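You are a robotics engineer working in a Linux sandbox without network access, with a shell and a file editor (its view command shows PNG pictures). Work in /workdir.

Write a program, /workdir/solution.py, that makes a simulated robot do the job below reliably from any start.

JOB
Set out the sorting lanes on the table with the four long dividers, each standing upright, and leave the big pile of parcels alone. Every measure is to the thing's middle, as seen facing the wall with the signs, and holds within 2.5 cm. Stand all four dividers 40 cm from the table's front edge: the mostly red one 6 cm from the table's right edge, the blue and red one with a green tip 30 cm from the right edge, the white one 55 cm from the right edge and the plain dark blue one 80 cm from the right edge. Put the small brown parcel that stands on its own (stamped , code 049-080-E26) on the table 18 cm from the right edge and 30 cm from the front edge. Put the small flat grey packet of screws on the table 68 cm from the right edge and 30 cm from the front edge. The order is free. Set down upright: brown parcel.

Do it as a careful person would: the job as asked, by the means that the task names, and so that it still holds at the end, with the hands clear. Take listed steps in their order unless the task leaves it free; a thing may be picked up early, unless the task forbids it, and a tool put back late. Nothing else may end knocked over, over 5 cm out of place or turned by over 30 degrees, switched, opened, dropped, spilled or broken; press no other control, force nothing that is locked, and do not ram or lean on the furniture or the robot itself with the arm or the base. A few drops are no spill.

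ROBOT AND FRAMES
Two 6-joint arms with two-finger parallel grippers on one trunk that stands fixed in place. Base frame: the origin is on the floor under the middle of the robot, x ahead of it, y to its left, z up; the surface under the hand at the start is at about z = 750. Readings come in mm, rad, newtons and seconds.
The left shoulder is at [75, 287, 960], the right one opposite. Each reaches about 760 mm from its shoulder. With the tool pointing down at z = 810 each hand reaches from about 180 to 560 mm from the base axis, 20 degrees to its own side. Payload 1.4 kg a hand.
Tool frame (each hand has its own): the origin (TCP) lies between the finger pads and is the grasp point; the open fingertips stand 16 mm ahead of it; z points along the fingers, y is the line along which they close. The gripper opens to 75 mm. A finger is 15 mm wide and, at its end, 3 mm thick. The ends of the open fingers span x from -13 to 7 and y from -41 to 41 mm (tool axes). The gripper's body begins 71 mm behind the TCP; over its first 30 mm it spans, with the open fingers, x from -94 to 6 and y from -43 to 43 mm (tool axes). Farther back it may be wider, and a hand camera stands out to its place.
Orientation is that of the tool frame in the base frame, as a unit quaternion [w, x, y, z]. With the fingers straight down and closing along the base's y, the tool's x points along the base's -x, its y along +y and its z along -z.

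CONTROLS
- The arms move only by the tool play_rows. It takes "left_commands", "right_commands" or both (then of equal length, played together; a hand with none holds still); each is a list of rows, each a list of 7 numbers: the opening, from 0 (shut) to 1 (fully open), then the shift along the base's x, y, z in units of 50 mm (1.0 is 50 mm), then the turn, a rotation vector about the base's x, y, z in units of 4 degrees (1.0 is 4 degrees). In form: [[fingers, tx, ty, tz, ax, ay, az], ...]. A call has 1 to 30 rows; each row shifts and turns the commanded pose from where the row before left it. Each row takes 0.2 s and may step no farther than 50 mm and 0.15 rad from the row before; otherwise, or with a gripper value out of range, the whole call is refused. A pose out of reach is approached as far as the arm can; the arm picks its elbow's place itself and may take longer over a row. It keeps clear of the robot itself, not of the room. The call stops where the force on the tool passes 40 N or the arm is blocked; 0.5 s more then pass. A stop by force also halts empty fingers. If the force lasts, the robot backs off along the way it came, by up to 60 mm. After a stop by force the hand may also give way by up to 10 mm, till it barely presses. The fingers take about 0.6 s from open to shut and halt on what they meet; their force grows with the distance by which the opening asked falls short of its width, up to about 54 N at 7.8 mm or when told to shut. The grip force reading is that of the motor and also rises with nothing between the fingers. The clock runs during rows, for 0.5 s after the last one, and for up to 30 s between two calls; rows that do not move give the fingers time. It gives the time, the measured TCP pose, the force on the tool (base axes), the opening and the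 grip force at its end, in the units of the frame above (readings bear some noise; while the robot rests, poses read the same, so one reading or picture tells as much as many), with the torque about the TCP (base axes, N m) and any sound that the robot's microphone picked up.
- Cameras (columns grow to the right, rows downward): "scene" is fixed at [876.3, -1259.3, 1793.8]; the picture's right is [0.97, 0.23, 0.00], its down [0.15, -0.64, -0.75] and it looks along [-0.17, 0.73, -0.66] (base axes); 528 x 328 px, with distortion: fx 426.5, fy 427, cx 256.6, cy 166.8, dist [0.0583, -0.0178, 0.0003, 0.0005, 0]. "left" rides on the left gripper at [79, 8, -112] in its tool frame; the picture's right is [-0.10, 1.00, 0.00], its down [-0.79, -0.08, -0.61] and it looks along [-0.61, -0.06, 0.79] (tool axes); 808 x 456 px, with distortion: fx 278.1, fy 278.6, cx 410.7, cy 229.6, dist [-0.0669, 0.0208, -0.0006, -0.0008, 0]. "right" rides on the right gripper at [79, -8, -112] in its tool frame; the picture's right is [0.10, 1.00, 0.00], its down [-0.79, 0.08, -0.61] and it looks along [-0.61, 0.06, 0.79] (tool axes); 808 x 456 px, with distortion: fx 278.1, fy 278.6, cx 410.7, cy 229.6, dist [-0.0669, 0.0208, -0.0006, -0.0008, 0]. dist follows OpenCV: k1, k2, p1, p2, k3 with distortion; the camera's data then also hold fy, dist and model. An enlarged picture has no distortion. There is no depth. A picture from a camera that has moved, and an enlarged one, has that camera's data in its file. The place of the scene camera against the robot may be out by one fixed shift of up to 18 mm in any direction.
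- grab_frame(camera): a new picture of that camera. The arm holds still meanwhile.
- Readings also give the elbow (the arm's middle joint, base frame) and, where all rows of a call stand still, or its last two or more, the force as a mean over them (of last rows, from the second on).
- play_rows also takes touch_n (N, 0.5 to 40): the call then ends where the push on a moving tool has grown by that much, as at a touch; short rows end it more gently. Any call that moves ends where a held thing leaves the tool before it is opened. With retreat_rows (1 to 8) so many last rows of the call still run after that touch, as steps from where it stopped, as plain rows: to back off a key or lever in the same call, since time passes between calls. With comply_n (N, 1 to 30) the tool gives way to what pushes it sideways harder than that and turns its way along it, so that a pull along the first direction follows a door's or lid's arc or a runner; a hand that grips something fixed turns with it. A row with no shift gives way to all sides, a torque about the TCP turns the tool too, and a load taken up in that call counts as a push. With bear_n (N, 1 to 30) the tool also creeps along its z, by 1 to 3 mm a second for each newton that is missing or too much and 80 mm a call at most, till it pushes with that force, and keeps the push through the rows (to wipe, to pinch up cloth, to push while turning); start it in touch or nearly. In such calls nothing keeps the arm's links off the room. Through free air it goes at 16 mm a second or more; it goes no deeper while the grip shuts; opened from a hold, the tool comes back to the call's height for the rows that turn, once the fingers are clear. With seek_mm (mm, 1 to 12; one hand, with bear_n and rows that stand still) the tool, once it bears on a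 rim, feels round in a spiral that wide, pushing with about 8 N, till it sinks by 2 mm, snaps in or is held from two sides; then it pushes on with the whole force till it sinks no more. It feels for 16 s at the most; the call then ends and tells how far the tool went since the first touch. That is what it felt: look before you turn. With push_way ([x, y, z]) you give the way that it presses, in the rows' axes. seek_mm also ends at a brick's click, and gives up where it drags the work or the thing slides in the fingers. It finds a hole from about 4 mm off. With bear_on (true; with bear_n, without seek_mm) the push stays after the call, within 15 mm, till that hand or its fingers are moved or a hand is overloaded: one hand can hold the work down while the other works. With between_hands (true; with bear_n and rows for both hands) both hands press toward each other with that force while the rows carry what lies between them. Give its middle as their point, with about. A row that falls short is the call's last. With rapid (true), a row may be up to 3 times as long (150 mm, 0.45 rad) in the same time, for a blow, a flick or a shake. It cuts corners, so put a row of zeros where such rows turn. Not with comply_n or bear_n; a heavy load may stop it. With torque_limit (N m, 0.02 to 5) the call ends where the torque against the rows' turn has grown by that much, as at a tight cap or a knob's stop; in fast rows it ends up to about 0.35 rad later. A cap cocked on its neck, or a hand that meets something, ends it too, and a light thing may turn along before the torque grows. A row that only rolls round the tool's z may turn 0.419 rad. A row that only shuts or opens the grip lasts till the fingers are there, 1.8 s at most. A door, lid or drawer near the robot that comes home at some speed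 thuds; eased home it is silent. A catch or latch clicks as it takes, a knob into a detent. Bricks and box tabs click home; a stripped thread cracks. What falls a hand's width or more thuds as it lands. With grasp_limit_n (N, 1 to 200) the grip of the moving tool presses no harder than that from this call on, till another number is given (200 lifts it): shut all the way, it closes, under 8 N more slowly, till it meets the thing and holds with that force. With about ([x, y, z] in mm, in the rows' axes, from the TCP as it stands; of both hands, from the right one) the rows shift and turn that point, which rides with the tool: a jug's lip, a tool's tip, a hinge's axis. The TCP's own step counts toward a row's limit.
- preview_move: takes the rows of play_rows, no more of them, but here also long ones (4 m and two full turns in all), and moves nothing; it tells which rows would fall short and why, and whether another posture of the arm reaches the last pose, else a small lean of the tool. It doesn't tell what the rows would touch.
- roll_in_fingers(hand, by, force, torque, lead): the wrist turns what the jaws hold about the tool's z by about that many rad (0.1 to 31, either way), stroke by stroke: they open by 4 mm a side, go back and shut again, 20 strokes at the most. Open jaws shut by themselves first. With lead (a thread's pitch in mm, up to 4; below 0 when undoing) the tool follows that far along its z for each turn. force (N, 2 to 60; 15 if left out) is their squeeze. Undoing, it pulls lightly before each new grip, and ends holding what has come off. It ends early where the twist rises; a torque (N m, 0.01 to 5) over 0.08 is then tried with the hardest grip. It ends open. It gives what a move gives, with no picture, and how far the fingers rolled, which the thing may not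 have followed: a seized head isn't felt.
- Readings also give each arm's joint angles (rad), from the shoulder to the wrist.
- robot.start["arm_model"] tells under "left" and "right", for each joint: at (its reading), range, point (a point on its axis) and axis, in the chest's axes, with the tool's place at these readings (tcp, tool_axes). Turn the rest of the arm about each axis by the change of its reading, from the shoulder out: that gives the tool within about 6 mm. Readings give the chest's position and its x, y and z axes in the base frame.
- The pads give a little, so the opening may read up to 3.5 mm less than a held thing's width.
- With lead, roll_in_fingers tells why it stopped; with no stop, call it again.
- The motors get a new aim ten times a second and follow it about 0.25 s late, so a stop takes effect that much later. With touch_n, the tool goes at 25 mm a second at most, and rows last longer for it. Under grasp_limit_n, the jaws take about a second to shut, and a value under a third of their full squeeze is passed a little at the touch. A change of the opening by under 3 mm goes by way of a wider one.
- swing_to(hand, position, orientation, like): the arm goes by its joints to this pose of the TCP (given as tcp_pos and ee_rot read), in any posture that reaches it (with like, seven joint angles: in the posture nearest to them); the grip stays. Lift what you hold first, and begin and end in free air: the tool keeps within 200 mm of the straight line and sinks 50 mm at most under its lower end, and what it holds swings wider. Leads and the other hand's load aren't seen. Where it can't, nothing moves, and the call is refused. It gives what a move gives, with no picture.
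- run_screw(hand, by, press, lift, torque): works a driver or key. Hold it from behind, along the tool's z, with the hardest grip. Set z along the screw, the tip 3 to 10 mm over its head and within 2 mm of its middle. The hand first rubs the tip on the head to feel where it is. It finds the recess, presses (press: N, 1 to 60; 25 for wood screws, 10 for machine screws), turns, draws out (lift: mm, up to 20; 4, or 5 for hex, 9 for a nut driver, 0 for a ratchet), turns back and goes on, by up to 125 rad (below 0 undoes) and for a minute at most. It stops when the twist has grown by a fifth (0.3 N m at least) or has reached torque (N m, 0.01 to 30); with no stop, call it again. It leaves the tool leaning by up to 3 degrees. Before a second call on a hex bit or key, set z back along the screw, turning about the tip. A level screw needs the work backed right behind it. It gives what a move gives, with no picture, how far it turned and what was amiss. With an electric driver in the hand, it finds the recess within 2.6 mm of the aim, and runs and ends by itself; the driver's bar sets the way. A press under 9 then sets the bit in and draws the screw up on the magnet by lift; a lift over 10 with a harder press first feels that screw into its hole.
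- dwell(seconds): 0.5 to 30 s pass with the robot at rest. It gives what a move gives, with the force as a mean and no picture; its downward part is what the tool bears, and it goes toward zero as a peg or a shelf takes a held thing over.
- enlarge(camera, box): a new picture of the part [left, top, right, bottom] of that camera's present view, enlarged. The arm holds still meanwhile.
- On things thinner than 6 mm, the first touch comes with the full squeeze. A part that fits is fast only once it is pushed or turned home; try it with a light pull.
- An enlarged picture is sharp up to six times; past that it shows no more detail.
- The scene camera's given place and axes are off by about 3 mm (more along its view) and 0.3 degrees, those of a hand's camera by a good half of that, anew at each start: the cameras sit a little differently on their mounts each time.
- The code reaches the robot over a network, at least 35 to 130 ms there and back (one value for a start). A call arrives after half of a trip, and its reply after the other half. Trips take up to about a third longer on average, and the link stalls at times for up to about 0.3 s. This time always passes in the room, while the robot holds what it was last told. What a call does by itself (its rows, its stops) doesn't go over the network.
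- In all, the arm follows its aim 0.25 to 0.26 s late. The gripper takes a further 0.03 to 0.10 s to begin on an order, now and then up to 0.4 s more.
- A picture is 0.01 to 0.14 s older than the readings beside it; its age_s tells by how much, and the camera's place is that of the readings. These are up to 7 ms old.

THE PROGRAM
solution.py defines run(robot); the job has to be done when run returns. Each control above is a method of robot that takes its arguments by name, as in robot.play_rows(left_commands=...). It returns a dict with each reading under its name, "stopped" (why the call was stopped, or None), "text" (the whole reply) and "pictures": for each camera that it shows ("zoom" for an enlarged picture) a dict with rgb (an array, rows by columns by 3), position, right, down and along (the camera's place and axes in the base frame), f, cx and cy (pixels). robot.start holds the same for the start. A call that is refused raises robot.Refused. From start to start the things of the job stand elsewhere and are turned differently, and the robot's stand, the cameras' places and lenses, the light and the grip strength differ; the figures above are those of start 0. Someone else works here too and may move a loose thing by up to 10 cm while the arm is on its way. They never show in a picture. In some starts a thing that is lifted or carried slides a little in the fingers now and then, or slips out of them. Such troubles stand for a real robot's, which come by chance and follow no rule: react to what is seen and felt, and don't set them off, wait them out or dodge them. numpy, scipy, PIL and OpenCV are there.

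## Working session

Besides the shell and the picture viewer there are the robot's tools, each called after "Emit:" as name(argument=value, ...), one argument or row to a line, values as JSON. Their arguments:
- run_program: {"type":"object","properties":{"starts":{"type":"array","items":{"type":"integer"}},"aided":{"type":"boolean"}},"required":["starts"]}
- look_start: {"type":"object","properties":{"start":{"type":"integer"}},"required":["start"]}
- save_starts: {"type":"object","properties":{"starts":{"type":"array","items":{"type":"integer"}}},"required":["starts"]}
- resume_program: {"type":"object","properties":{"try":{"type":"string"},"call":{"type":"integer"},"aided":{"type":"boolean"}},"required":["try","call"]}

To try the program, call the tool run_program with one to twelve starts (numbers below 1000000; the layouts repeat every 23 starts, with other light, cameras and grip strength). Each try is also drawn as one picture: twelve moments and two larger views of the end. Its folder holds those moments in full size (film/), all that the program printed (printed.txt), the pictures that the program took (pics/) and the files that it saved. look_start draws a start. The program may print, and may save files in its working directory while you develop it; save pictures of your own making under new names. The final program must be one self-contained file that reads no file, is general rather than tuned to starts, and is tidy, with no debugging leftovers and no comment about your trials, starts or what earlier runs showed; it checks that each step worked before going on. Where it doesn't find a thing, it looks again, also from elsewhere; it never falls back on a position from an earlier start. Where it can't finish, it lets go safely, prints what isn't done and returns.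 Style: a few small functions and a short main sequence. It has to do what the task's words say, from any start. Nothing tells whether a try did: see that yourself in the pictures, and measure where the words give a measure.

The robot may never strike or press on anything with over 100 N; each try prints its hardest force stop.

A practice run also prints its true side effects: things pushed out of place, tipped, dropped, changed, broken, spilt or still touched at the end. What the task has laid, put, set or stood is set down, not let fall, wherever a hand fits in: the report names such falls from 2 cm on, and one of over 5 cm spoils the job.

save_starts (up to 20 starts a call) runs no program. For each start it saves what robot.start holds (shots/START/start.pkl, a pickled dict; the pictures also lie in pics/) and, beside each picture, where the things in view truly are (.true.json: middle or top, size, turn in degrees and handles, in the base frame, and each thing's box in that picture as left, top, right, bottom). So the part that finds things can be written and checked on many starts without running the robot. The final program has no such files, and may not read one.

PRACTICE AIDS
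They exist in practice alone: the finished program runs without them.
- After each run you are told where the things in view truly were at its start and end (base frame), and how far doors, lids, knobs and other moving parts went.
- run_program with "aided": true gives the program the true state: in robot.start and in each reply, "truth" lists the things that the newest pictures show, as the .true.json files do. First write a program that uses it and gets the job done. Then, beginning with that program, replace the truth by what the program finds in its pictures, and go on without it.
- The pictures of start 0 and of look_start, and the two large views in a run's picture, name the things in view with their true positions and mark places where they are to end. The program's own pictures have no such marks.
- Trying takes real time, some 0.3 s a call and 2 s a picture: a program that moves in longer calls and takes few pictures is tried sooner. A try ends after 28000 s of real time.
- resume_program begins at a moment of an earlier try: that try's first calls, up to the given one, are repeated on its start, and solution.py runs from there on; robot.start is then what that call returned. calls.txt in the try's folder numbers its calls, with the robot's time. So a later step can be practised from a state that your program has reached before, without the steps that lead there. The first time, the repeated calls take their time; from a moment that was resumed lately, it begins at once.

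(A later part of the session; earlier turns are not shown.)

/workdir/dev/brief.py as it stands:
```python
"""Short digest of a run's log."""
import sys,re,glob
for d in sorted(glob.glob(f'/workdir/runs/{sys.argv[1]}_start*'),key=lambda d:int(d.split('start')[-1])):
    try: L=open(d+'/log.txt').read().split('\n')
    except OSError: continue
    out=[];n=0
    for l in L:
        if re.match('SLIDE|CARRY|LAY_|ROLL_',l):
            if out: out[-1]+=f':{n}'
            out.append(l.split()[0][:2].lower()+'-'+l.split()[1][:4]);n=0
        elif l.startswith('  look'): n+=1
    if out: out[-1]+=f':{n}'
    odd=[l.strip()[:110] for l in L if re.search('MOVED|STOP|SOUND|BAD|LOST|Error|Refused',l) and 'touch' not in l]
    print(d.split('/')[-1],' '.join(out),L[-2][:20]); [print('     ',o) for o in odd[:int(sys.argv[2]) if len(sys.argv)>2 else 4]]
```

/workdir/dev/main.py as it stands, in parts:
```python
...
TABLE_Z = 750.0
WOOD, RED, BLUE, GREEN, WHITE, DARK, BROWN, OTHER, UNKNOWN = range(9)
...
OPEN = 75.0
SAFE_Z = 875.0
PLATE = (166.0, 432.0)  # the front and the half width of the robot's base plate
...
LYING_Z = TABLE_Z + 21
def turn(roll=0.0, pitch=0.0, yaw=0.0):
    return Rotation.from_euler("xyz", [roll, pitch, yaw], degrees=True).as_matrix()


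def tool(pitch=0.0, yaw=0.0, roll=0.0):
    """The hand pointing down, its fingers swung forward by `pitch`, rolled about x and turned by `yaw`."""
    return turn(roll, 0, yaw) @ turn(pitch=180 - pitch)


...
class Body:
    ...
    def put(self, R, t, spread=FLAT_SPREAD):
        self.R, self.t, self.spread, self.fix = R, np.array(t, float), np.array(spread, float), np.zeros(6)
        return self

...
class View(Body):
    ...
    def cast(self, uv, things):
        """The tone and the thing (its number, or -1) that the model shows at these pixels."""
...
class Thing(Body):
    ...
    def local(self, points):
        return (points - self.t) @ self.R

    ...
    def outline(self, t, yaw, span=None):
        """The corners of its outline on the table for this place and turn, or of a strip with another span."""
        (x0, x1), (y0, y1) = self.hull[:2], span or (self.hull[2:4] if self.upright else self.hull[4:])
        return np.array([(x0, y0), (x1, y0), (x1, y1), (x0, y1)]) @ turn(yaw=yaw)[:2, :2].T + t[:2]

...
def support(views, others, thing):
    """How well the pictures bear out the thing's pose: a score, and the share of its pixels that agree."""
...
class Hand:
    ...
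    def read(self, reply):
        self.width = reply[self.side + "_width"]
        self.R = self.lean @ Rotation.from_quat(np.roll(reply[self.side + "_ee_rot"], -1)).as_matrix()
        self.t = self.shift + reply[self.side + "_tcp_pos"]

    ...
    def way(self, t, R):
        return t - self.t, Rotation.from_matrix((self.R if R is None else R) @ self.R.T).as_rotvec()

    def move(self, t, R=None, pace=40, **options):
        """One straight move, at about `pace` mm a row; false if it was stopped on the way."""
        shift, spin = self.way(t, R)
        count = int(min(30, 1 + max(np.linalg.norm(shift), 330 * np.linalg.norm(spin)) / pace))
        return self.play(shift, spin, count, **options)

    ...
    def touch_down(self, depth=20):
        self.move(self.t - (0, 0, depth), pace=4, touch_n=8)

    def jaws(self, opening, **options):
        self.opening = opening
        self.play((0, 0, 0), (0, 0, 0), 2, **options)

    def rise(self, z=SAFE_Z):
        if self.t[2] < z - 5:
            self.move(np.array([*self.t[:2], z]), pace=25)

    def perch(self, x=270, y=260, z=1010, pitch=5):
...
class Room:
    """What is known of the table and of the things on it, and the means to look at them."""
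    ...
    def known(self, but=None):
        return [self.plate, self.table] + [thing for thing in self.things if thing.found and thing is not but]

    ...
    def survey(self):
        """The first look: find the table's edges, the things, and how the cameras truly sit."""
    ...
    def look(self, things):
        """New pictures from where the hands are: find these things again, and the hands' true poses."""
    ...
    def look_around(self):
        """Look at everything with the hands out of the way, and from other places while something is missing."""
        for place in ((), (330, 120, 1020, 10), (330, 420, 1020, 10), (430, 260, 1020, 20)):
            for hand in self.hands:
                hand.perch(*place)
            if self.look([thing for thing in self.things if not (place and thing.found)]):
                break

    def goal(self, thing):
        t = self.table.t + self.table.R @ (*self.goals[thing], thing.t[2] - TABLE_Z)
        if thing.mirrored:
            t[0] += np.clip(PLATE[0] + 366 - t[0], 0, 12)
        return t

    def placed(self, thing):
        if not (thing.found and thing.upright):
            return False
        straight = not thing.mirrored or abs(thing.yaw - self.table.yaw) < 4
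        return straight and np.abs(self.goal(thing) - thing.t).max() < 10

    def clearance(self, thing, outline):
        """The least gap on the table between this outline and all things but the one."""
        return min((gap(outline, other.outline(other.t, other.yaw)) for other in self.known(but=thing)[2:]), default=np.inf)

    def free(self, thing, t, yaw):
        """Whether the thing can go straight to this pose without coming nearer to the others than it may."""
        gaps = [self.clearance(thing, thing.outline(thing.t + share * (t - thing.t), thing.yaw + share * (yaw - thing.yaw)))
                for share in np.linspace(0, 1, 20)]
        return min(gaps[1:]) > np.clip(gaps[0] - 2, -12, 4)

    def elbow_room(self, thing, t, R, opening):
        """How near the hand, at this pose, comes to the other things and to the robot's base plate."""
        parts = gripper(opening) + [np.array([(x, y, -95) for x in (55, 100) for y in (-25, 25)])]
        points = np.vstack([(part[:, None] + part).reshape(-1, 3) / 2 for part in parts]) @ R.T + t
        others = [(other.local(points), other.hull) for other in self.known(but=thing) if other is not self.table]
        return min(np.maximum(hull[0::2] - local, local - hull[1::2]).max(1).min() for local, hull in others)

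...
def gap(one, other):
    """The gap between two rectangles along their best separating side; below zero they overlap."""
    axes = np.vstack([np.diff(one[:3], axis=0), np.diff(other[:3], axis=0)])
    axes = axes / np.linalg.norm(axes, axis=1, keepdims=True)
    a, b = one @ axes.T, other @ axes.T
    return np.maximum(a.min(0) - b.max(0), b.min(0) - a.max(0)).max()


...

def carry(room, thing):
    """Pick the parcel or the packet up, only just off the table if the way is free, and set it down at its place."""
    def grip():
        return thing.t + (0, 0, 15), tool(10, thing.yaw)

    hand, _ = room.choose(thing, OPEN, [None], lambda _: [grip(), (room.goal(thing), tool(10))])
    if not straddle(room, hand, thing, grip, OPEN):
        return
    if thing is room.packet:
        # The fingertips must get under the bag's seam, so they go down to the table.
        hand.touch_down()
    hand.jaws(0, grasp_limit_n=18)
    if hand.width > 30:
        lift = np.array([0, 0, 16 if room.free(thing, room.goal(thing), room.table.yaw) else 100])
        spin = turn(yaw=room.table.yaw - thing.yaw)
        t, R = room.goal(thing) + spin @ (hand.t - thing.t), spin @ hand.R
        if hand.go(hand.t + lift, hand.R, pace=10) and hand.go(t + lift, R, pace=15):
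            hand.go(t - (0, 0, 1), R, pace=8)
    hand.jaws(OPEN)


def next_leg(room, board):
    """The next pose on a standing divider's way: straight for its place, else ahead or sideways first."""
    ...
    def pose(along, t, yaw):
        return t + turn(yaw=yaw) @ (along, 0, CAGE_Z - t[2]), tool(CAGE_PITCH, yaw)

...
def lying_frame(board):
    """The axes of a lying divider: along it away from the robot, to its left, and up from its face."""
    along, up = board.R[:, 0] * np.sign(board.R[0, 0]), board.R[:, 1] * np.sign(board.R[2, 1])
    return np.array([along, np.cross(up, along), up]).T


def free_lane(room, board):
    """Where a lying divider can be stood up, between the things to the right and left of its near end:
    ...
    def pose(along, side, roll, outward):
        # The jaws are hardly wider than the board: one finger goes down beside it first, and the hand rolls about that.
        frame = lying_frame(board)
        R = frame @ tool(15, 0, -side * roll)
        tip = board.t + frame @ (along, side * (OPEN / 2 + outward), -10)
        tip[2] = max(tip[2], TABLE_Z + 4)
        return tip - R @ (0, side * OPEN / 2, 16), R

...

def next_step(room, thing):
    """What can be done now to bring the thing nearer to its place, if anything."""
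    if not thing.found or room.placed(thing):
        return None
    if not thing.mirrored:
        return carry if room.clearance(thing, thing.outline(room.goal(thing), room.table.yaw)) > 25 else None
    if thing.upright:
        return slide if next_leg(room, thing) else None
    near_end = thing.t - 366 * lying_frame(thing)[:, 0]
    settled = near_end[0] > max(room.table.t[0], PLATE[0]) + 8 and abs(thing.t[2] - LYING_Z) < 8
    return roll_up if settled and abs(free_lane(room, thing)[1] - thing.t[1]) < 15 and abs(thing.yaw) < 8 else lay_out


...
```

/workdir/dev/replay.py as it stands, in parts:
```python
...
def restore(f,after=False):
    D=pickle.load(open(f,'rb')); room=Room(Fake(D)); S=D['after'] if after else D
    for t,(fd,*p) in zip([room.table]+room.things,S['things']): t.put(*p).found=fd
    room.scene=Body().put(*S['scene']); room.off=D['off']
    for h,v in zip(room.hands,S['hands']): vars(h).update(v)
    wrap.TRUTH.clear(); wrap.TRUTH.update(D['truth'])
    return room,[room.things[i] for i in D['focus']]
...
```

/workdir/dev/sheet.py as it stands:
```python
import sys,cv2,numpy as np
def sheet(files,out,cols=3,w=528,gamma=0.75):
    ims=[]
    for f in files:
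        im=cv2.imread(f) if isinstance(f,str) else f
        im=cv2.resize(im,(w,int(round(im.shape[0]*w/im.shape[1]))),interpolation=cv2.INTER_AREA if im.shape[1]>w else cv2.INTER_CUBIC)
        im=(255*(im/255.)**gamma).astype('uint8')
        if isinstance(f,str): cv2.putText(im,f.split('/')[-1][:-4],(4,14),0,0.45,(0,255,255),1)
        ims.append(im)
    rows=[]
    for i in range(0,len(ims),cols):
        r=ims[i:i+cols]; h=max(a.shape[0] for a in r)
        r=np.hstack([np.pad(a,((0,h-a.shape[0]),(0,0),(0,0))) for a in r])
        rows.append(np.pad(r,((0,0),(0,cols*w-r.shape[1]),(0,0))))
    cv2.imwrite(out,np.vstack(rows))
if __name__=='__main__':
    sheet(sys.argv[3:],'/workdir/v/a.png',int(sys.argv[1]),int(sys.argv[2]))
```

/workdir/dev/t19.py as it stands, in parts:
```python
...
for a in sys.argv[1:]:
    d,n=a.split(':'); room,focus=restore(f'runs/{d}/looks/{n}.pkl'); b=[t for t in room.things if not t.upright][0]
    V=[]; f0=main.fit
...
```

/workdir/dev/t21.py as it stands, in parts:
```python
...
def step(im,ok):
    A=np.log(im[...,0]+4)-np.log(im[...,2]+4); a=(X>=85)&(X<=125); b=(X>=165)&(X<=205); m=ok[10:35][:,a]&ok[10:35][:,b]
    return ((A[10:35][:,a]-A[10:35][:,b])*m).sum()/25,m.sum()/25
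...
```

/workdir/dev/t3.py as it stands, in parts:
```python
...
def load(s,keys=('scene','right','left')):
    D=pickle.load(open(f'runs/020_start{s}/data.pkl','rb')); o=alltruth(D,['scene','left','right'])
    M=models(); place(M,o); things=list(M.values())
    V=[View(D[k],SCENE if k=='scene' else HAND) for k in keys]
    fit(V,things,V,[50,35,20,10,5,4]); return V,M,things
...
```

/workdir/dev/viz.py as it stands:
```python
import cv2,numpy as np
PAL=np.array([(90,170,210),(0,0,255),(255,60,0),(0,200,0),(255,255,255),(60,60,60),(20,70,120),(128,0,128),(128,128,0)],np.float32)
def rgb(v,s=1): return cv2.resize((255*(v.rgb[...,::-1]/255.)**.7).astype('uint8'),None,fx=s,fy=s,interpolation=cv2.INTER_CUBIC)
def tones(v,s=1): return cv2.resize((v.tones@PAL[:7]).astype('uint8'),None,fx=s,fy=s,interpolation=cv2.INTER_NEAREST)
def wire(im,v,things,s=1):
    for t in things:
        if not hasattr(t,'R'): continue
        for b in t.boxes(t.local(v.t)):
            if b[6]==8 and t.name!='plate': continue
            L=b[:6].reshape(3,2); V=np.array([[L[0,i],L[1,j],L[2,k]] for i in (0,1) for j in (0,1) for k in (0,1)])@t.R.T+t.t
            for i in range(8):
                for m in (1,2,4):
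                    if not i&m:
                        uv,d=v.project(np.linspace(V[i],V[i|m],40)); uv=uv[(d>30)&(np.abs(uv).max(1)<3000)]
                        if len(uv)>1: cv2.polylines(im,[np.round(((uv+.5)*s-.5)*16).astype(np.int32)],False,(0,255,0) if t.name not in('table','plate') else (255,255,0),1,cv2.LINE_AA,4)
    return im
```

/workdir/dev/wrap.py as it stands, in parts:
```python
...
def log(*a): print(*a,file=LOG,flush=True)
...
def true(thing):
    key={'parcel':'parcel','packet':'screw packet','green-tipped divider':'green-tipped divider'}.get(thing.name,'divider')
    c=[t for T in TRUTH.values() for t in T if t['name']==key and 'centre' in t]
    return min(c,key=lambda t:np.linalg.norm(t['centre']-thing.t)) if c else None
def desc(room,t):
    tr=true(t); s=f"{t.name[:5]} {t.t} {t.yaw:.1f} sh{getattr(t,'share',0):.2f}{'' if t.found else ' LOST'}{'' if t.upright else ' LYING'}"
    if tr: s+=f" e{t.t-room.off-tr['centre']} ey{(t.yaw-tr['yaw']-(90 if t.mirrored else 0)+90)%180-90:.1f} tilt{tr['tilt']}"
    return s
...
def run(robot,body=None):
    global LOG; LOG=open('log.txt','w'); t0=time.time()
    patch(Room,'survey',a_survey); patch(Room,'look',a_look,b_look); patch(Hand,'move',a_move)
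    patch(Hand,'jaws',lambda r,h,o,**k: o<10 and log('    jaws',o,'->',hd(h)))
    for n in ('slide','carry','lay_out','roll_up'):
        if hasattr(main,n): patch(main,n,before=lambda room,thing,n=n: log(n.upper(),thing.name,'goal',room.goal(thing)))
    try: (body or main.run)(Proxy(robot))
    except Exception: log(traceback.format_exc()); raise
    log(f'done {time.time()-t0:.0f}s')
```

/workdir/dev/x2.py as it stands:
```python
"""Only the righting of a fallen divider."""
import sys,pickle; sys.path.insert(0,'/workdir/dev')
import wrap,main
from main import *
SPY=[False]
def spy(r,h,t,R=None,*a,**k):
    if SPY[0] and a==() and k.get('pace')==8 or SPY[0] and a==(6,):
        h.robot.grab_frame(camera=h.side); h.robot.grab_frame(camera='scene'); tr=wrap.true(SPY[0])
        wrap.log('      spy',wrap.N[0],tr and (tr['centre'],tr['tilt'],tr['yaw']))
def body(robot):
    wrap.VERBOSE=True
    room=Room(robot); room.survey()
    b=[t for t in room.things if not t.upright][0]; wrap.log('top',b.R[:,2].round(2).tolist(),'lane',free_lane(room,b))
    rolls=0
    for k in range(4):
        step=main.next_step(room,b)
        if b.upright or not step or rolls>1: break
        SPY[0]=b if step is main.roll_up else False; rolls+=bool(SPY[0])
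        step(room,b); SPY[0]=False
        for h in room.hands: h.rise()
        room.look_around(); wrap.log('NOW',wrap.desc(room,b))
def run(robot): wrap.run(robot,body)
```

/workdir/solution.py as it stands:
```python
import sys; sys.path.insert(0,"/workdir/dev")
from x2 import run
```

```bash
cd /workdir && cp dev/main.py dev/main_034.py && python3 - <<'EOF'
s=open('dev/main.py').read()
def rep(a,b):
    global s
    assert s.count(a)==1,(s.count(a),a)
    s=s.replace(a,b)
rep('''        straight = not thing.mirrored or abs(thing.yaw - self.table.yaw) < 4
        return straight and np.abs(self.goal(thing) - thing.t).max() < 10
''','''        miss = np.abs(self.goal(thing) - thing.t).max()
        return miss < 8 and abs(thing.yaw - self.table.yaw) < 4 if thing.mirrored else miss < 12
''')
rep('''        others = [(other.local(points), other.hull) for other in self.known(but=thing) if other is not self.table]
''','''        others = [(other.local(points), other.hull + (other is self.plate) * np.array([0, 14, 0, 0, 0, 0]))
                  for other in self.known(but=thing) if other is not self.table]
''')
rep('''def carry(room, thing):
    """Pick the parcel or the packet up, only just off the table if the way is free, and set it down at its place."""''','''def carry(room, thing, place):
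    """Pick the parcel or the packet up, only just off the table if the way is free, and set it down at this place."""''')
rep("[grip(), (room.goal(thing), tool(10))]","[grip(), (place, tool(10))]")
rep("room.free(thing, room.goal(thing), room.table.yaw) else 100","room.free(thing, place, room.table.yaw) else 100")
rep("t, R = room.goal(thing) + spin @","t, R = place + spin @")
a=s.index('def next_step')
s=s[:a]+'''def parking(room, thing, board):
    """If the parcel or the packet hinders this divider: its own place, or else the nearest one that is out of the way."""
    def space(t):
        return min(gap(thing.outline(t, room.table.yaw), board.outline(stop, board.yaw)) for stop in stops)

    stops = np.linspace(board.t, room.goal(board) if board.upright else board.t, 8)
    if not thing.found or space(thing.t) > 25:
        return None
    ahead = room.table.t[0] + 190
    places = [room.goal(thing)] + [np.array([ahead, thing.t[1] + way * step, thing.t[2]]) for step in range(0, 300, 10) for way in (1, -1)]
    return next((t for t in places if space(t) > 45 and room.fits(thing, t)), None)


def next_step(room, thing):
    """What can be done now to bring the thing nearer to its place, if anything: a step and what it works on."""
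    if not thing.found or room.placed(thing):
        return None
    if not thing.mirrored:
        return (carry, thing, room.goal(thing)) if room.fits(thing, room.goal(thing)) else None
    if thing.upright and next_leg(room, thing):
        return slide, thing
    for small in (room.parcel, room.packet):
        place = parking(room, small, thing)
        if place is not None:
            return carry, small, place
    if thing.upright:
        return None
    near_end = thing.t - 366 * lying_frame(thing)[:, 0]
    settled = near_end[0] > max(room.table.t[0], PLATE[0]) + 8 and abs(thing.t[2] - LYING_Z) < 8
    return roll_up if settled and abs(free_lane(room, thing)[1] - thing.t[1]) < 15 and abs(thing.yaw) < 8 else lay_out, thing


def run(robot):
    room = Room(robot)
    tries = dict.fromkeys(room.goals, 0)
    try:
        room.survey()
        while True:
            room.look_around()
            steps = (next_step(room, thing) for thing in room.goals)
            step, *work = next((step for step in steps if step and tries[step[1]] < 8), [None])
            if not step:
                break
            tries[work[0]] += 1
            step(room, *work)
    except robot.Refused as refusal:
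        print(f"Stopped, because a move was refused: {refusal}")
        for hand in room.hands:
            hand.let_go()
    for thing in room.goals:
        if not room.placed(thing):
            print(f"Not done: the {thing.name} is not at its place.")
'''
rep('''    def free(self, thing, t, yaw):''','''    def fits(self, thing, t):
        """Whether the parcel or the packet can be set down here, with room for the fingers."""
        return self.table.local(t)[1] > 60 and self.clearance(thing, thing.outline(t, self.table.yaw)) > 25

    def free(self, thing, t, yaw):''')
rep('''    def rise(self, z=SAFE_Z):
        if self.t[2] < z - 5:
            self.move(np.array([*self.t[:2], z]), pace=25)
''','''    def rise(self, z):
        if self.t[2] < z - 5:
            self.move(np.array([*self.t[:2], z]), pace=25)

    def let_go(self):
        """Set down what is held, and get clear of it."""
        if self.opening == 0:
            self.touch_down(self.t[2] - TABLE_Z)
        self.jaws(OPEN)
        self.rise(SAFE_Z)
''')
open('dev/main.py','w').write(s)
w=open('dev/wrap.py').read()
w=w.replace("lambda room,thing,n=n: log(n.upper(),thing.name,'goal',room.goal(thing))","lambda room,thing,*a,n=n: log(n.upper(),thing.name,'goal',room.goal(thing),*a)")
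open('dev/wrap.py','w').write(w)
EOF
cat > dev/t22.py <<'EOF'
"""First steps planned from the first look of old runs."""
import sys,pickle,glob; sys.path.insert(0,'/workdir/dev')
from replay import *
for d in sys.argv[1:]:
    room,_=restore(sorted(glob.glob(f'runs/{d}/looks/*.pkl'))[0],True)
    print(d,[(t.name[:4],s and (s[0].__name__,s[1].name[:4],*s[2:])) for t in room.goals for s in [next_step(room,t)]])
EOF
python3 dev/t22.py 033_start19 033_start21 033_start27 033_start58 028_start1 028_start11; ls runs/028_start1; cat runs/028_start1/printed.txt | tail -3
```

```text
033_start19 [('red ', ('slide', 'red ')), ('parc', None), ('gree', ('slide', 'gree')), ('whit', ('lay_out', 'whit')), ('pack', None), ('blue', ('slide', 'blue'))]
033_start21 [('red ', ('slide', 'red ')), ('parc', None), ('gree', ('slide', 'gree')), ('whit', ('lay_out', 'whit')), ('pack', None), ('blue', ('slide', 'blue'))]
033_start27 [('red ', ('slide', 'red ')), ('parc', None), ('gree', None), ('whit', None), ('pack', None), ('blue', ('lay_out', 'blue'))]
033_start58 [('red ', ('carry', 'parc', array([ 408., -122.,  790.]))), ('parc', None), ('gree', ('slide', 'gree')), ('whit', ('slide', 'whit')), ('pack', None), ('blue', ('slide', 'blue'))]
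028_start1 [('red ', ('slide', 'red ')), ('parc', None), ('gree', ('carry', 'parc', array([ 361., -381.,  790.]))), ('whit', ('slide', 'whit')), ('pack', None), ('blue', ('slide', 'blue'))]
028_start11 [('red ', ('slide', 'red ')), ('parc', ('carry', 'parc', array([ 419., -283.,  790.]))), ('gree', ('slide', 'gree')), ('whit', ('slide', 'whit')), ('pack', None), ('blue', ('slide', 'blue'))]
calls.txt
film
film.png
log.txt
looks
pics
printed.txt
solution.py
```

```bash
cd /workdir && printf 'import sys; sys.path.insert(0,"/workdir/dev")\nfrom wrap import run\n' > solution.py
```

```text
(no output)
```

Emit:
run_program(
  starts=[4,12,19,21,0,9,10,11],
  aided=true,
)

```text
start 4: the program ran to its end; ended at 456 s after 386 calls; force stops 0; side effects: none; picture: runs/034_start4/film.png
truly, at the start (base frame, mm): divider middle [686.0, -418.0, 786.0], turned -90.0 degrees; sorting table top [795.0, -50.0, 750.0], turned -90.0 degrees; parcel middle [350.0, -260.0, 790.0], turned 0.0 degrees; green-tipped divider middle [628.0, -70.0, 786.0], turned -90.0 degrees; divider middle [652.0, 84.0, 786.0], turned -90.0 degrees; screw packet middle [432.0, 194.0, 758.0], turned 75.0 degrees; divider middle [291.0, 164.0, 801.0], turned -90.0 degrees
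truly, at the end (base frame, mm): divider middle [568.0, -503.0, 786.0], turned -90.0 degrees; sorting table top [795.0, -50.0, 750.0], turned -90.0 degrees; parcel middle [475.0, -378.0, 790.0], turned -1.0 degrees; green-tipped divider middle [568.0, -262.0, 786.0], turned -92.0 degrees; divider middle [569.0, -17.0, 786.0], turned -92.0 degrees; screw packet middle [466.0, 118.0, 758.0], turned -1.0 degrees; divider middle [571.0, 240.0, 786.0], turned -89.0 degrees

start 12: the program ran to its end; ended at 584 s after 499 calls; force stops 0; side effects: none; picture: runs/034_start12/film.png
truly, at the start (base frame, mm): divider middle [433.0, -239.0, 759.0], turned 0.0 degrees; sorting table top [845.0, 50.0, 750.0], turned -90.0 degrees; parcel middle [400.0, -159.0, 790.0], turned -1.0 degrees; green-tipped divider middle [545.0, -11.0, 786.0], turned -90.0 degrees; divider middle [554.0, 211.0, 786.0], turned -90.0 degrees; screw packet middle [493.0, 342.0, 758.0], turned -27.0 degrees; divider middle [701.0, 506.0, 786.0], turned -90.0 degrees
truly, at the end (base frame, mm): divider middle [620.0, -402.0, 786.0], turned -91.0 degrees; sorting table top [845.0, 50.0, 750.0], turned -90.0 degrees; parcel middle [523.0, -281.0, 790.0], turned -1.0 degrees; green-tipped divider middle [616.0, -162.0, 786.0], turned -91.0 degrees; divider middle [617.0, 90.0, 786.0], turned -91.0 degrees; screw packet middle [518.0, 227.0, 758.0], turned 0.0 degrees; divider middle [620.0, 342.0, 786.0], turned -89.0 degrees

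start 19: the program ran to its end; ended at 468 s after 391 calls; force stops 0; side effects: none; picture: runs/034_start19/film.png
truly, at the start (base frame, mm): divider middle [656.0, -307.0, 786.0], turned -92.0 degrees; sorting table top [795.0, 0.0, 750.0], turned -90.0 degrees; parcel middle [350.0, -210.0, 790.0], turned 0.0 degrees; green-tipped divider middle [595.0, 7.0, 786.0], turned -90.0 degrees; divider middle [443.0, 117.0, 761.0], turned -180.0 degrees; screw packet middle [385.0, 269.0, 758.0], turned -69.0 degrees; divider middle [606.0, 422.0, 786.0], turned -90.0 degrees
truly, at the end (base frame, mm): divider middle [573.0, -453.0, 786.0], turned -91.0 degrees; sorting table top [795.0, 0.0, 750.0], turned -90.0 degrees; parcel middle [470.0, -326.0, 790.0], turned 0.0 degrees; green-tipped divider middle [570.0, -207.0, 786.0], turned -90.0 degrees; divider middle [571.0, 45.0, 786.0], turned -89.0 degrees; screw packet middle [469.0, 171.0, 758.0], turned 0.0 degrees; divider middle [569.0, 288.0, 786.0], turned -89.0 degrees

start 21: the program ran to its end; ended at 405 s after 367 calls; force stops 0; side effects: none; picture: runs/034_start21/film.png
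truly, at the start (base frame, mm): divider middle [695.0, -366.0, 786.0], turned -90.0 degrees; sorting table top [795.0, 0.0, 750.0], turned -90.0 degrees; parcel middle [350.0, -210.0, 790.0], turned 0.0 degrees; green-tipped divider middle [541.0, -38.0, 786.0], turned -90.0 degrees; divider middle [598.0, 191.0, 771.0], turned -63.0 degrees; screw packet middle [528.0, 289.0, 758.0], turned -171.0 degrees; divider middle [476.0, 484.0, 786.0], turned -90.0 degrees
truly, at the end (base frame, mm): divider middle [570.0, -455.0, 786.0], turned -90.0 degrees; sorting table top [795.0, 0.0, 750.0], turned -90.0 degrees; parcel middle [474.0, -332.0, 790.0], turned -1.0 degrees; green-tipped divider middle [568.0, -212.0, 786.0], turned -90.0 degrees; divider middle [570.0, 38.0, 786.0], turned -88.0 degrees; screw packet middle [477.0, 177.0, 758.0], turned -179.0 degrees; divider middle [567.0, 286.0, 786.0], turned -90.0 degrees

start 0: the program ran to its end; ended at 311 s after 277 calls; force stops 0; side effects: none; picture: runs/034_start0/film.png
truly, at the start (base frame, mm): divider middle [685.0, -332.0, 786.0], turned -90.0 degrees; sorting table top [795.0, -50.0, 750.0], turned -90.0 degrees; parcel middle [350.0, -260.0, 790.0], turned 0.0 degrees; green-tipped divider middle [632.0, -135.0, 786.0], turned -90.0 degrees; divider middle [633.0, 59.0, 786.0], turned -90.0 degrees; screw packet middle [311.0, 254.0, 758.0], turned -10.0 degrees; divider middle [658.0, 401.0, 786.0], turned -90.0 degrees
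truly, at the end (base frame, mm): divider middle [570.0, -502.0, 786.0], turned -92.0 degrees; sorting table top [795.0, -50.0, 750.0], turned -90.0 degrees; parcel middle [474.0, -377.0, 790.0], turned -1.0 degrees; green-tipped divider middle [570.0, -259.0, 786.0], turned -92.0 degrees; divider middle [569.0, -15.0, 786.0], turned -92.0 degrees; screw packet middle [473.0, 120.0, 758.0], turned -1.0 degrees; divider middle [572.0, 237.0, 786.0], turned -90.0 degrees

start 9: the program ran to its end; ended at 296 s after 261 calls; force stops 0; side effects: none; picture: runs/034_start9/film.png
truly, at the start (base frame, mm): divider middle [715.0, -259.0, 786.0], turned -90.0 degrees; sorting table top [845.0, 50.0, 750.0], turned -90.0 degrees; parcel middle [400.0, -160.0, 790.0], turned 0.0 degrees; green-tipped divider middle [649.0, -80.0, 786.0], turned -90.0 degrees; divider middle [569.0, 114.0, 786.0], turned -90.0 degrees; screw packet middle [343.0, 306.0, 758.0], turned 154.0 degrees; divider middle [514.0, 454.0, 786.0], turned -90.0 degrees
truly, at the end (base frame, mm): divider middle [623.0, -399.0, 786.0], turned -89.0 degrees; sorting table top [845.0, 50.0, 750.0], turned -90.0 degrees; parcel middle [526.0, -276.0, 790.0], turned -1.0 degrees; green-tipped divider middle [621.0, -164.0, 786.0], turned -91.0 degrees; divider middle [617.0, 85.0, 786.0], turned -90.0 degrees; screw packet middle [521.0, 218.0, 758.0], turned -179.0 degrees; divider middle [619.0, 336.0, 786.0], turned -91.0 degrees

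start 10: the program ran to its end; ended at 300 s after 276 calls; force stops 0; side effects: none; picture: runs/034_start10/film.png
truly, at the start (base frame, mm): divider middle [546.0, -288.0, 786.0], turned -90.0 degrees; sorting table top [795.0, 50.0, 750.0], turned -90.0 degrees; parcel middle [350.0, -160.0, 790.0], turned 0.0 degrees; green-tipped divider middle [636.0, -50.0, 786.0], turned -90.0 degrees; divider middle [593.0, 217.0, 786.0], turned -90.0 degrees; screw packet middle [339.0, 397.0, 758.0], turned -51.0 degrees; divider middle [460.0, 485.0, 786.0], turned -90.0 degrees
truly, at the end (base frame, mm): divider middle [570.0, -403.0, 786.0], turned -91.0 degrees; parcel middle [473.0, -276.0, 790.0], turned -1.0 degrees; green-tipped divider middle [569.0, -163.0, 786.0], turned -92.0 degrees; divider middle [570.0, 89.0, 786.0], turned -91.0 degrees; screw packet middle [467.0, 228.0, 758.0], turned 0.0 degrees; divider middle [569.0, 343.0, 786.0], turned -90.0 degrees

start 11: the program ran to its end; ended at 313 s after 288 calls; force stops 0; side effects: none; picture: runs/034_start11/film.png
truly, at the start (base frame, mm): divider middle [613.0, -383.0, 786.0], turned -90.0 degrees; sorting table top [745.0, 50.0, 750.0], turned -90.0 degrees; parcel middle [300.0, -160.0, 790.0], turned 0.0 degrees; green-tipped divider middle [601.0, -65.0, 786.0], turned -90.0 degrees; divider middle [650.0, 213.0, 786.0], turned -90.0 degrees; screw packet middle [451.0, 308.0, 758.0], turned 26.0 degrees; divider middle [471.0, 508.0, 786.0], turned -90.0 degrees
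truly, at the end (base frame, mm): divider middle [531.0, -404.0, 786.0], turned -91.0 degrees; sorting table top [745.0, 50.0, 750.0], turned -90.0 degrees; parcel middle [419.0, -279.0, 790.0], turned 1.0 degrees; green-tipped divider middle [529.0, -165.0, 786.0], turned -91.0 degrees; divider middle [535.0, 86.0, 786.0], turned -90.0 degrees; screw packet middle [420.0, 226.0, 758.0], turned -1.0 degrees; divider middle [531.0, 339.0, 786.0], turned -91.0 degrees
```

```bash
cd /workdir; python3 dev/brief.py 034 6; for s in 4 12 19 21; do python3 - <<EOF
import pickle,glob
D=pickle.load(open(sorted(glob.glob('runs/034_start$s/looks/*.pkl'))[-1],'rb'))
print($s,[(t['name'][:5],t['tilt']) for t in D['truth']['scene'] if 'tilt' in t])
EOF
done; cat runs/034_*/printed.txt | sort | uniq -c | head
```

```text
034_start0 sl-red:6 ca-parc:3 sl-gree:5 sl-whit:5 ca-pack:3 sl-blue:10 done 714s
034_start4 sl-red:5 sl-red:5 ca-parc:3 la-blue:4 sl-gree:6 sl-whit:5 ca-pack:3 ro-blue:3 sl-blue:7 done 973s
      STOP 90 stopped in row 4 (right hand): the held thing left the tool; the commanded pose is now the measured on
034_start9 sl-red:7 ca-parc:3 sl-gree:5 sl-whit:5 ca-pack:3 sl-blue:7 done 668s
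      BAD parce [ 517. -278.  790.] 89.8 sh0.45 e[-6. -7.  0.] ey-89.2 tilt0
      MOVED [ 517. -278.  790.] parce [ 546. -273.  790.] 0.7 sh0.43 e[22. -2. -0.] ey1.7 tilt0
034_start10 sl-red:5 ca-parc:3 sl-gree:5 sl-whit:5 ca-pack:6 sl-blue:9 done 675s
      BAD parce [ 463. -280.  790.] -88.6 sh0.43 e[-7. -5. -0.] ey-87.6 tilt0
      look#212 gre[1. 3.] red[2. 2.] blu[ 109. -145.] whi[-1.  1.] par[-1. -5.] pac[ 320. -249.]LOST
      BAD packe [146. 470. 758.] 30.5 sh0.07 LOST e[-318.  241.    0.] ey30.5 tilt0
034_start11 sl-red:6 ca-parc:4 sl-gree:6 sl-whit:7 ca-pack:3 sl-blue:8 done 693s
      look#96 gre[-73. -95.] red[-2.  3.] blu[  60. -169.] whi[-121. -124.] par[3. 4.]LOST pac[-33. -88.]
034_start12 ca-parc:3 la-red:4 la-red:7 la-red:7 la-red:4 ro-red:3 sl-red:6 ca-parc:3 sl-gree:6 sl-whit:5 ca-pack:3 sl-blue:7 done 1188s
      BAD red d [ 107. -228.  746.] -1.8 sh0.66 LYING e[-323.   10.  -13.] ey88.2 tilt90
      BAD red d [ 109. -228.  745.] -1.8 sh0.66 LYING e[-321.    9.  -14.] ey88.2 tilt90
034_start19 sl-red:6 ca-parc:3 sl-gree:6 la-whit:4 la-whit:4 ro-whit:3 sl-whit:4 ca-pack:3 sl-blue:5 done 959s
034_start21 sl-red:7 ca-parc:3 sl-gree:6 la-whit:4 ro-whit:3 sl-whit:4 ca-pack:5 sl-blue:9 done 896s
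4 [('divid', 0), ('parce', 0), ('green', 0), ('divid', 0), ('screw', 0), ('divid', 0)]
12 [('divid', 0), ('parce', 0), ('green', 0), ('divid', 0), ('screw', 0), ('divid', 0)]
19 [('divid', 0), ('parce', 0), ('green', 0), ('divid', 0), ('screw', 0), ('divid', 0)]
21 [('divid', 0), ('parce', 0), ('green', 0), ('divid', 0), ('screw', 0), ('divid', 0)]
```

View /workdir/runs/034_start12/film.png

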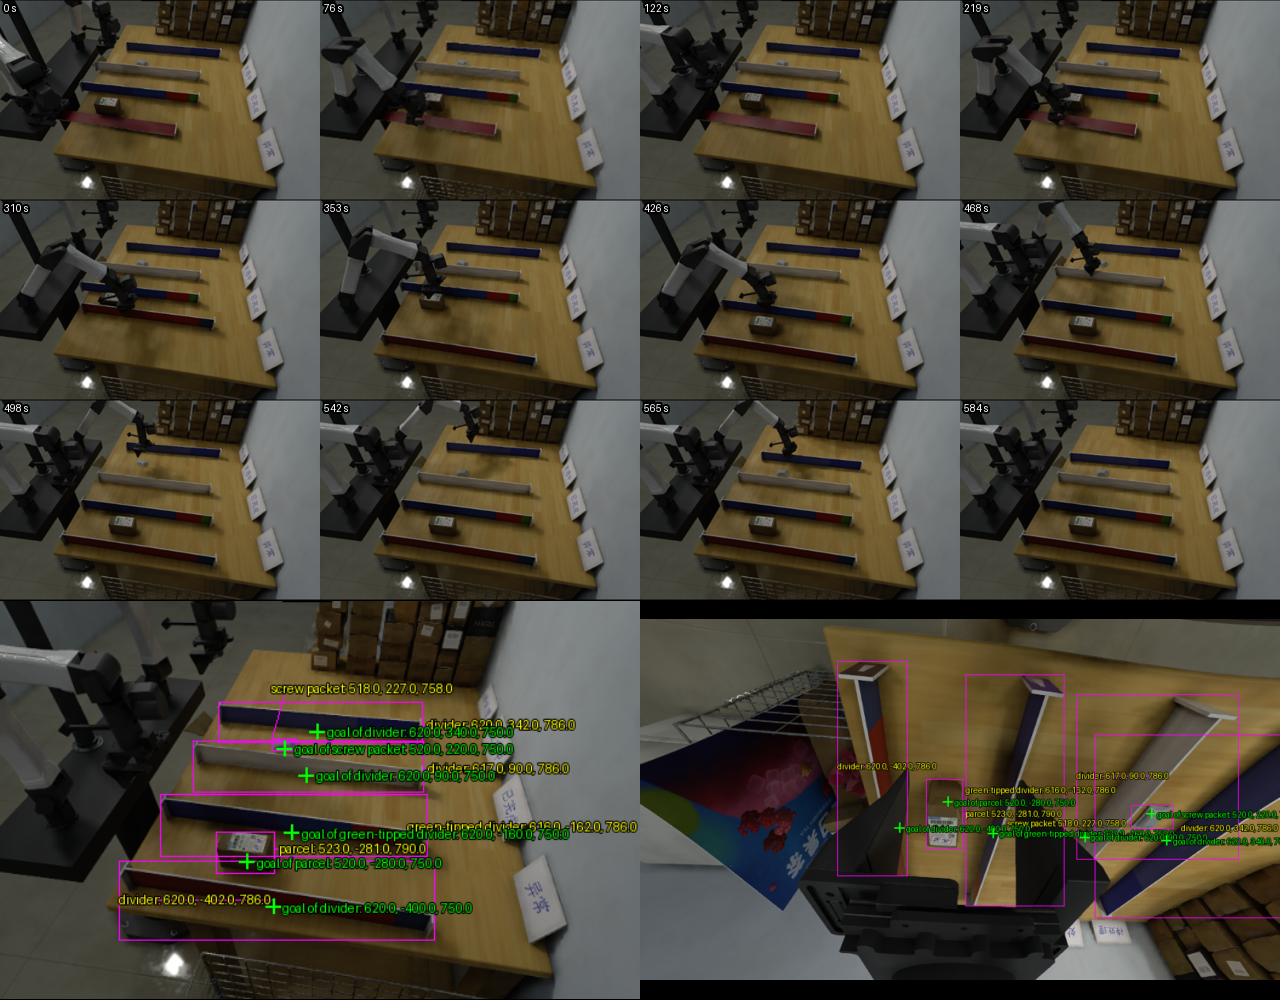

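```bash
cd /workdir && sed -n 8,52p runs/034_start12/log.txt | cut -c1-150; echo; grep -n -B8 -A6 "STOP 90" runs/034_start4/log.txt | cut -c1-150; sed -n 88,91p runs/034_start4/calls.txt | cut -c1-200
```

```text
look#14 gre[  74. -149.] red[ 188. -159.]LYING blu[ -83. -167.] whi[  67. -121.] par[ 122. -120.] pac[  26. -122.]
CARRY parcel goal [ 519. -279.  790.] [ 410. -119.  790.]
  look#20 parce [ 398. -158.  790.] 1.0 sh0.72 e[ 1. -1. -0.] ey2.0 tilt0 | r [ 397.6 -157.9  895.6] y0.8 w75.2
  look#25 parce [ 398. -158.  790.] -0.1 sh0.68 e[ 1. -0. -0.] ey0.9 tilt0 | r [ 398.1 -158.5  863.4] y1.1 w75.2
    move#30 [ 398. -158.  805.] err [2. 2. 8.] T F [2. 0. 2.] w75.2
  look#34 parce [ 398. -158.  790.] -0.1 sh0.55 e[ 1. -1. -0.] ey0.9 tilt0 | r [ 397.4 -157.3  805.1] y0.1 w75.2
    jaws 0 -> r [ 397.5 -158.2  804.5] y0.4 w68.0
look#48 gre[  74. -149.] red[ 188. -159.]LYING blu[ -83. -167.] whi[  67. -121.] par[ 109. -160.] pac[  26. -122.]
LAY_OUT red divider goal [ 620. -398.  757.]
  look#54 red d [ 431. -238.  757.] -2.0 sh0.67 LYING e[ 1. -1. -2.] ey88.0 tilt90 | r [ 366.4 -248.7  892.1] y-1.5 w75.2
  look#58 red d [ 431. -238.  757.] -2.1 sh0.70 LYING e[ 1. -1. -2.] ey87.9 tilt90 | r [ 368.5 -248.1  839.2] y-1.4 w75.2
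    move#63 [ 366. -249.  778.] err [ 6. -1.  6.] T F [0. 1. 2.] w75.2
  look#67 red d [  78. -229.  750.] -1.5 sh0.86 LYING e[-352.    9.   -9.] ey88.5 tilt90 | r [ 365.9 -248.5  777.4] y-1.6 w75.2
  look#73 red d [ 217. -231.  751.] -1.9 sh0.61 LYING e[-213.    7.   -8.] ey88.1 tilt90 | r [ 496.9 -249.7  880.7] y-1.4 w75.2
look#79 gre[  74. -149.] red[ 512. -170.]LYING blu[ -82. -167.] whi[  67. -121.] par[ 109. -161.] pac[  26. -121.]
   BAD red d [ 107. -228.  746.] -1.8 sh0.66 LYING e[-323.   10.  -13.] ey88.2 tilt90
LAY_OUT red divider goal [ 620. -398.  746.]
  look#85 red d [ 109. -229.  745.] -1.7 sh0.60 LYING e[-322.    9.  -14.] ey88.3 tilt90 | l [ 271.9  260.  1012.7] y0.3 w75.2
  look#90 red d [ 181. -231.  748.] -1.8 sh0.58 LYING e[-249.    7.  -11.] ey88.2 tilt90 | l [ 271.8  260.  1012.7] y0.3 w75.2
  look#95 red d [ 150. -228.  748.] -2.1 sh0.59 LYING e[-280.    9.  -11.] ey87.9 tilt90 | l [ 271.9  260.  1012.8] y0.2 w75.2
  look#100 red d [ 256. -232.  751.] -2.0 sh0.55 LYING e[-175.    5.   -8.] ey88.0 tilt90 | l [ 272.1  259.9 1012.7] y0.2 w75.2
  look#105 red d [ 158. -229.  748.] -1.9 sh0.60 LYING e[-272.    8.  -11.] ey88.1 tilt90 | l [ 272.2  259.9 1012.8] y0.2 w75.2
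  look#110 red d [ 259. -232.  751.] -2.1 sh0.56 LYING e[-171.    5.   -8.] ey87.9 tilt90 | l [ 272.2  259.9 1012.8] y0.2 w75.2
  look#115 red d [ 219. -231.  749.] -2.0 sh0.58 LYING e[-211.    6.  -10.] ey88.0 tilt90 | l [ 272.1  259.9 1012.7] y0.2 w75.2
look#120 gre[  74. -149.] red[ 511. -170.]LYING blu[ -82. -167.] whi[  67. -121.] par[ 109. -161.] pac[  26. -122.]
   BAD red d [ 109. -228.  745.] -1.8 sh0.66 LYING e[-321.    9.  -14.] ey88.2 tilt90
LAY_OUT red divider goal [ 620. -398.  745.]
  look#126 red d [ 218. -231.  749.] -2.0 sh0.60 LYING e[-213.    6.  -10.] ey88.0 tilt90 | l [ 270.2  259.9 1011.4] y0.0 w75.2
  look#131 red d [ 108. -229.  745.] -1.6 sh0.64 LYING e[-323.    8.  -14.] ey88.4 tilt90 | l [ 270.1  259.6 1011.4] y0.0 w75.2
  look#136 red d [ 136. -228.  747.] -2.1 sh0.58 LYING e[-294.   10.  -12.] ey87.9 tilt90 | l [ 270.2  259.6 1011.3] y0.0 w75.2
  look#141 red d [ 216. -232.  749.] -1.9 sh0.57 LYING e[-214.    6.  -10.] ey88.1 tilt90 | l [ 270.1  259.7 1011.3] y0.0 w75.2
  look#146 red d [ 219. -231.  749.] -2.0 sh0.58 LYING e[-211.    6.  -10.] ey88.0 tilt90 | l [ 270.1  259.7 1011.4] y0.0 w75.2
  look#151 red d [ 431. -239.  758.] -2.0 sh0.60 LYING e[ 1. -1. -1.] ey88.0 tilt90 | l [ 270.2  259.8 1011.4] y-0.0 w75.2
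  look#156 red d [ 431. -238.  757.] -2.0 sh0.66 LYING e[ 1. -1. -2.] ey88.0 tilt90 | r [ 265.3 -246.2  873.3] y-1.7 w75.2
look#162 gre[  74. -149.] red[ 189. -159.]LYING blu[ -82. -167.] whi[  67. -121.] par[ 109. -161.] pac[  26. -122.]
LAY_OUT red divider goal [ 620. -398.  756.]
  look#168 red d [ 431. -239.  757.] -2.0 sh0.67 LYING e[ 1. -1. -2.] ey88.0 tilt90 | r [ 365.9 -248.4  894.1] y-1.6 w75.2
  look#173 red d [ 431. -238.  757.] -2.1 sh0.70 LYING e[ 1. -1. -2.] ey87.9 tilt90 | r [ 367.7 -248.9  837.2] y-1.6 w75.2
    move#178 [ 366. -249.  778.] err [ 2. -0.  6.] T F [-0. -0.  1.] w75.2
  look#182 red d [ 431. -239.  758.] -2.1 sh0.73 LYING e[ 1. -1. -1.] ey87.9 tilt90 | r [ 366.1 -250.1  779.2] y-2.1 w75.2
      STOP 185 touch
    move#185 [ 368. -230.  749.] err [-1. -1. 18.] T F [-2. -0.  1.] w75.2
    jaws 0 -> r [ 366.7 -230.1  767.2] y-2.2 w70.8
  look#189 red d [ 432. -234.  757.] -2.6 sh0.78 LYING e[ 1. -1. -3.] ey88.4 tilt90 | r [ 366.  -229.3  766.7] y-2.1 w70.8
look#201 gre[  74. -149.] red[   0. -149.]LYING blu[ -83. -167.] whi[  67. -122.] par[ 108. -161.] pac[  26. -122.]

20-SLIDE red divider goal [ 567. -505.  786.]
21-  look#66 red d [ 628. -473.  786.] 7.2 sh0.78 e[-1.  1.  0.] ey0.2 tilt0 | r [ 506.8 -480.6  896. ] y7.4 w30.6
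22-  look#71 red d [ 628. -473.  786.] 7.2 sh0.76 e[-1.  1.  0.] ey0.2 tilt0 | r [ 507.5 -489.6  853.3] y7.2 w30.6
23-    move#73 [ 509. -488.  792.] err [ 0. -1.  1.] T F [ 0. -2.  2.] w30.6
24-  look#77 red d [ 627. -473.  786.] 7.2 sh0.68 e[-1.  1.  0.] ey0.2 tilt0 | r [ 507.6 -491.1  789.4] y6.8 w30.6
25-    jaws 7.0 -> r [ 506.3 -490.3  786.8] y6.9 w6.8
26-  look#84 red d [ 574. -494.  786.] 2.7 sh0.61 e[0. 1. 0.] ey-0.3 tilt0 | r [ 448.5 -499.9  782.7] y-5.2 w7.4
27-  look#89 red d [ 569. -505.  786.] -0.3 sh0.63 e[-0.  1.  0.] ey-0.3 tilt1 | r [ 442.  -503.7  783.2] y-7.4 w7.2
28:      STOP 90 stopped in row 4 (right hand): the held thing left the tool; the commanded pose is now the measured one
29-look#97 gre[ -60. -191.] red[3. 0.] blu[280.  75.]LYING whi[-82. -94.] par[ 121. -122.] pac[ 39. -75.]
30-CARRY parcel goal [ 467. -384.  790.] [ 467. -384.  790.]
31-  look#104 parce [ 346. -262.  790.] 2.1 sh0.69 e[-4.  1. -0.] ey2.1 tilt0 | r [ 345.8 -261.7  893. ] y2.0 w75.0
32-  look#109 parce [ 345. -262.  790.] 2.2 sh0.65 e[-5.  1. -0.] ey2.2 tilt0 | r [ 344.1 -262.4  865.1] y2.5 w75.0
33-    move#113 [ 345. -262.  805.] err [3. 1. 4.] T F [ 0. -0.  2.] w75.0
34-  look#117 parce [ 344. -261.  790.] 1.5 sh0.51 e[-6.  2. -0.] ey1.5 tilt0 | r [ 345.  -261.2  804.8] y1.8 w75.0
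88 104.4 s grab_frame
89 104.7 s grab_frame
90 107.4 s play_rows
91 108.6 s play_rows
```

```bash
cd /workdir && cat > dev/t23.py <<'EOF'
"""Where the support's hits (green) and misses (magenta) lie, for the true pose."""
import sys,pickle,glob; sys.path.insert(0,'/workdir/dev')
from replay import *
ims=[]
for a in sys.argv[1:]:
    d,n,k=a.split(':'); room,focus=restore(f'runs/{d}/looks/{n}.pkl'); t=room.things[int(k)]; before=t.R,t.t,t.spread
    V=[]; f0=main.fit
    def fit(views,*a): V[:]=views; return f0(views,*a)
    main.fit=fit; room.look(focus); main.fit=f0
    print(a,wrap.desc(room,t)); others=room.known(but=t); print('  found',np.round(support(V,others,t),2).tolist())
    tr=wrap.true(t); t.put(before[0] if t.mirrored else turn(yaw=tr['yaw']),tr['centre']+room.off); print('  true',np.round(support(V,others,t),2).tolist())
    for v in V:
        im=rgb(v); uv=v.pixels.reshape(-1,2); shown,owner=v.cast(uv,others+[t]); own=(owner==len(others))&(shown!=WOOD)&(shown<OTHER)
        for p,s in zip(uv[own],shown[own]):
            T=v.tones[p[1],p[0]]; c=(0,255,0) if T[s]>.5 else (255,255,0) if T[DARK]>.5 else (255,0,255)
            cv2.circle(im,tuple(p),1 if v.stride>2 else 0,c,-1)
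        ims.append(cv2.resize(im,(520,300),interpolation=cv2.INTER_AREA))
sheet(ims,'v/a.png',3,520,0.8)
EOF
grep -n -B1 -E "BAD|LOST" runs/034_start{9,10,11}/log.txt | grep "look#" | cut -c1-60; python3 dev/t23.py 034_start12:067:1 034_start10:212:5 034_start11:096:4
```

```text
runs/034_start9/log.txt-26-look#97 gre[-28. -81.] red[-0. -1
runs/034_start10/log.txt-24-look#86 gre[ -66. -110.] red[1. 
runs/034_start10/log.txt:54:look#212 gre[1. 3.] red[2. 2.] b
runs/034_start11/log.txt:25:look#96 gre[-73. -95.] red[-2.  
034_start12:067:1 red d [  78. -229.  750.] -1.5 sh0.86 LYING e[-352.    9.   -9.] ey88.5 tilt90
  found [39.87, 0.87]
  true [26.63, 0.71]
034_start10:212:5 packe [146. 470. 758.] 30.5 sh0.07 LOST e[-318.  241.    0.] ey30.5 tilt0
  found [0.01, 0.07]
  true [6.5, 0.71]
034_start11:096:4 parce [ 414. -288.  790.] -88.1 sh0.40 LOST e[-6. -5. -0.] ey-89.1 tilt0
  found [3.75, 0.4]
  true [12.75, 0.65]
```

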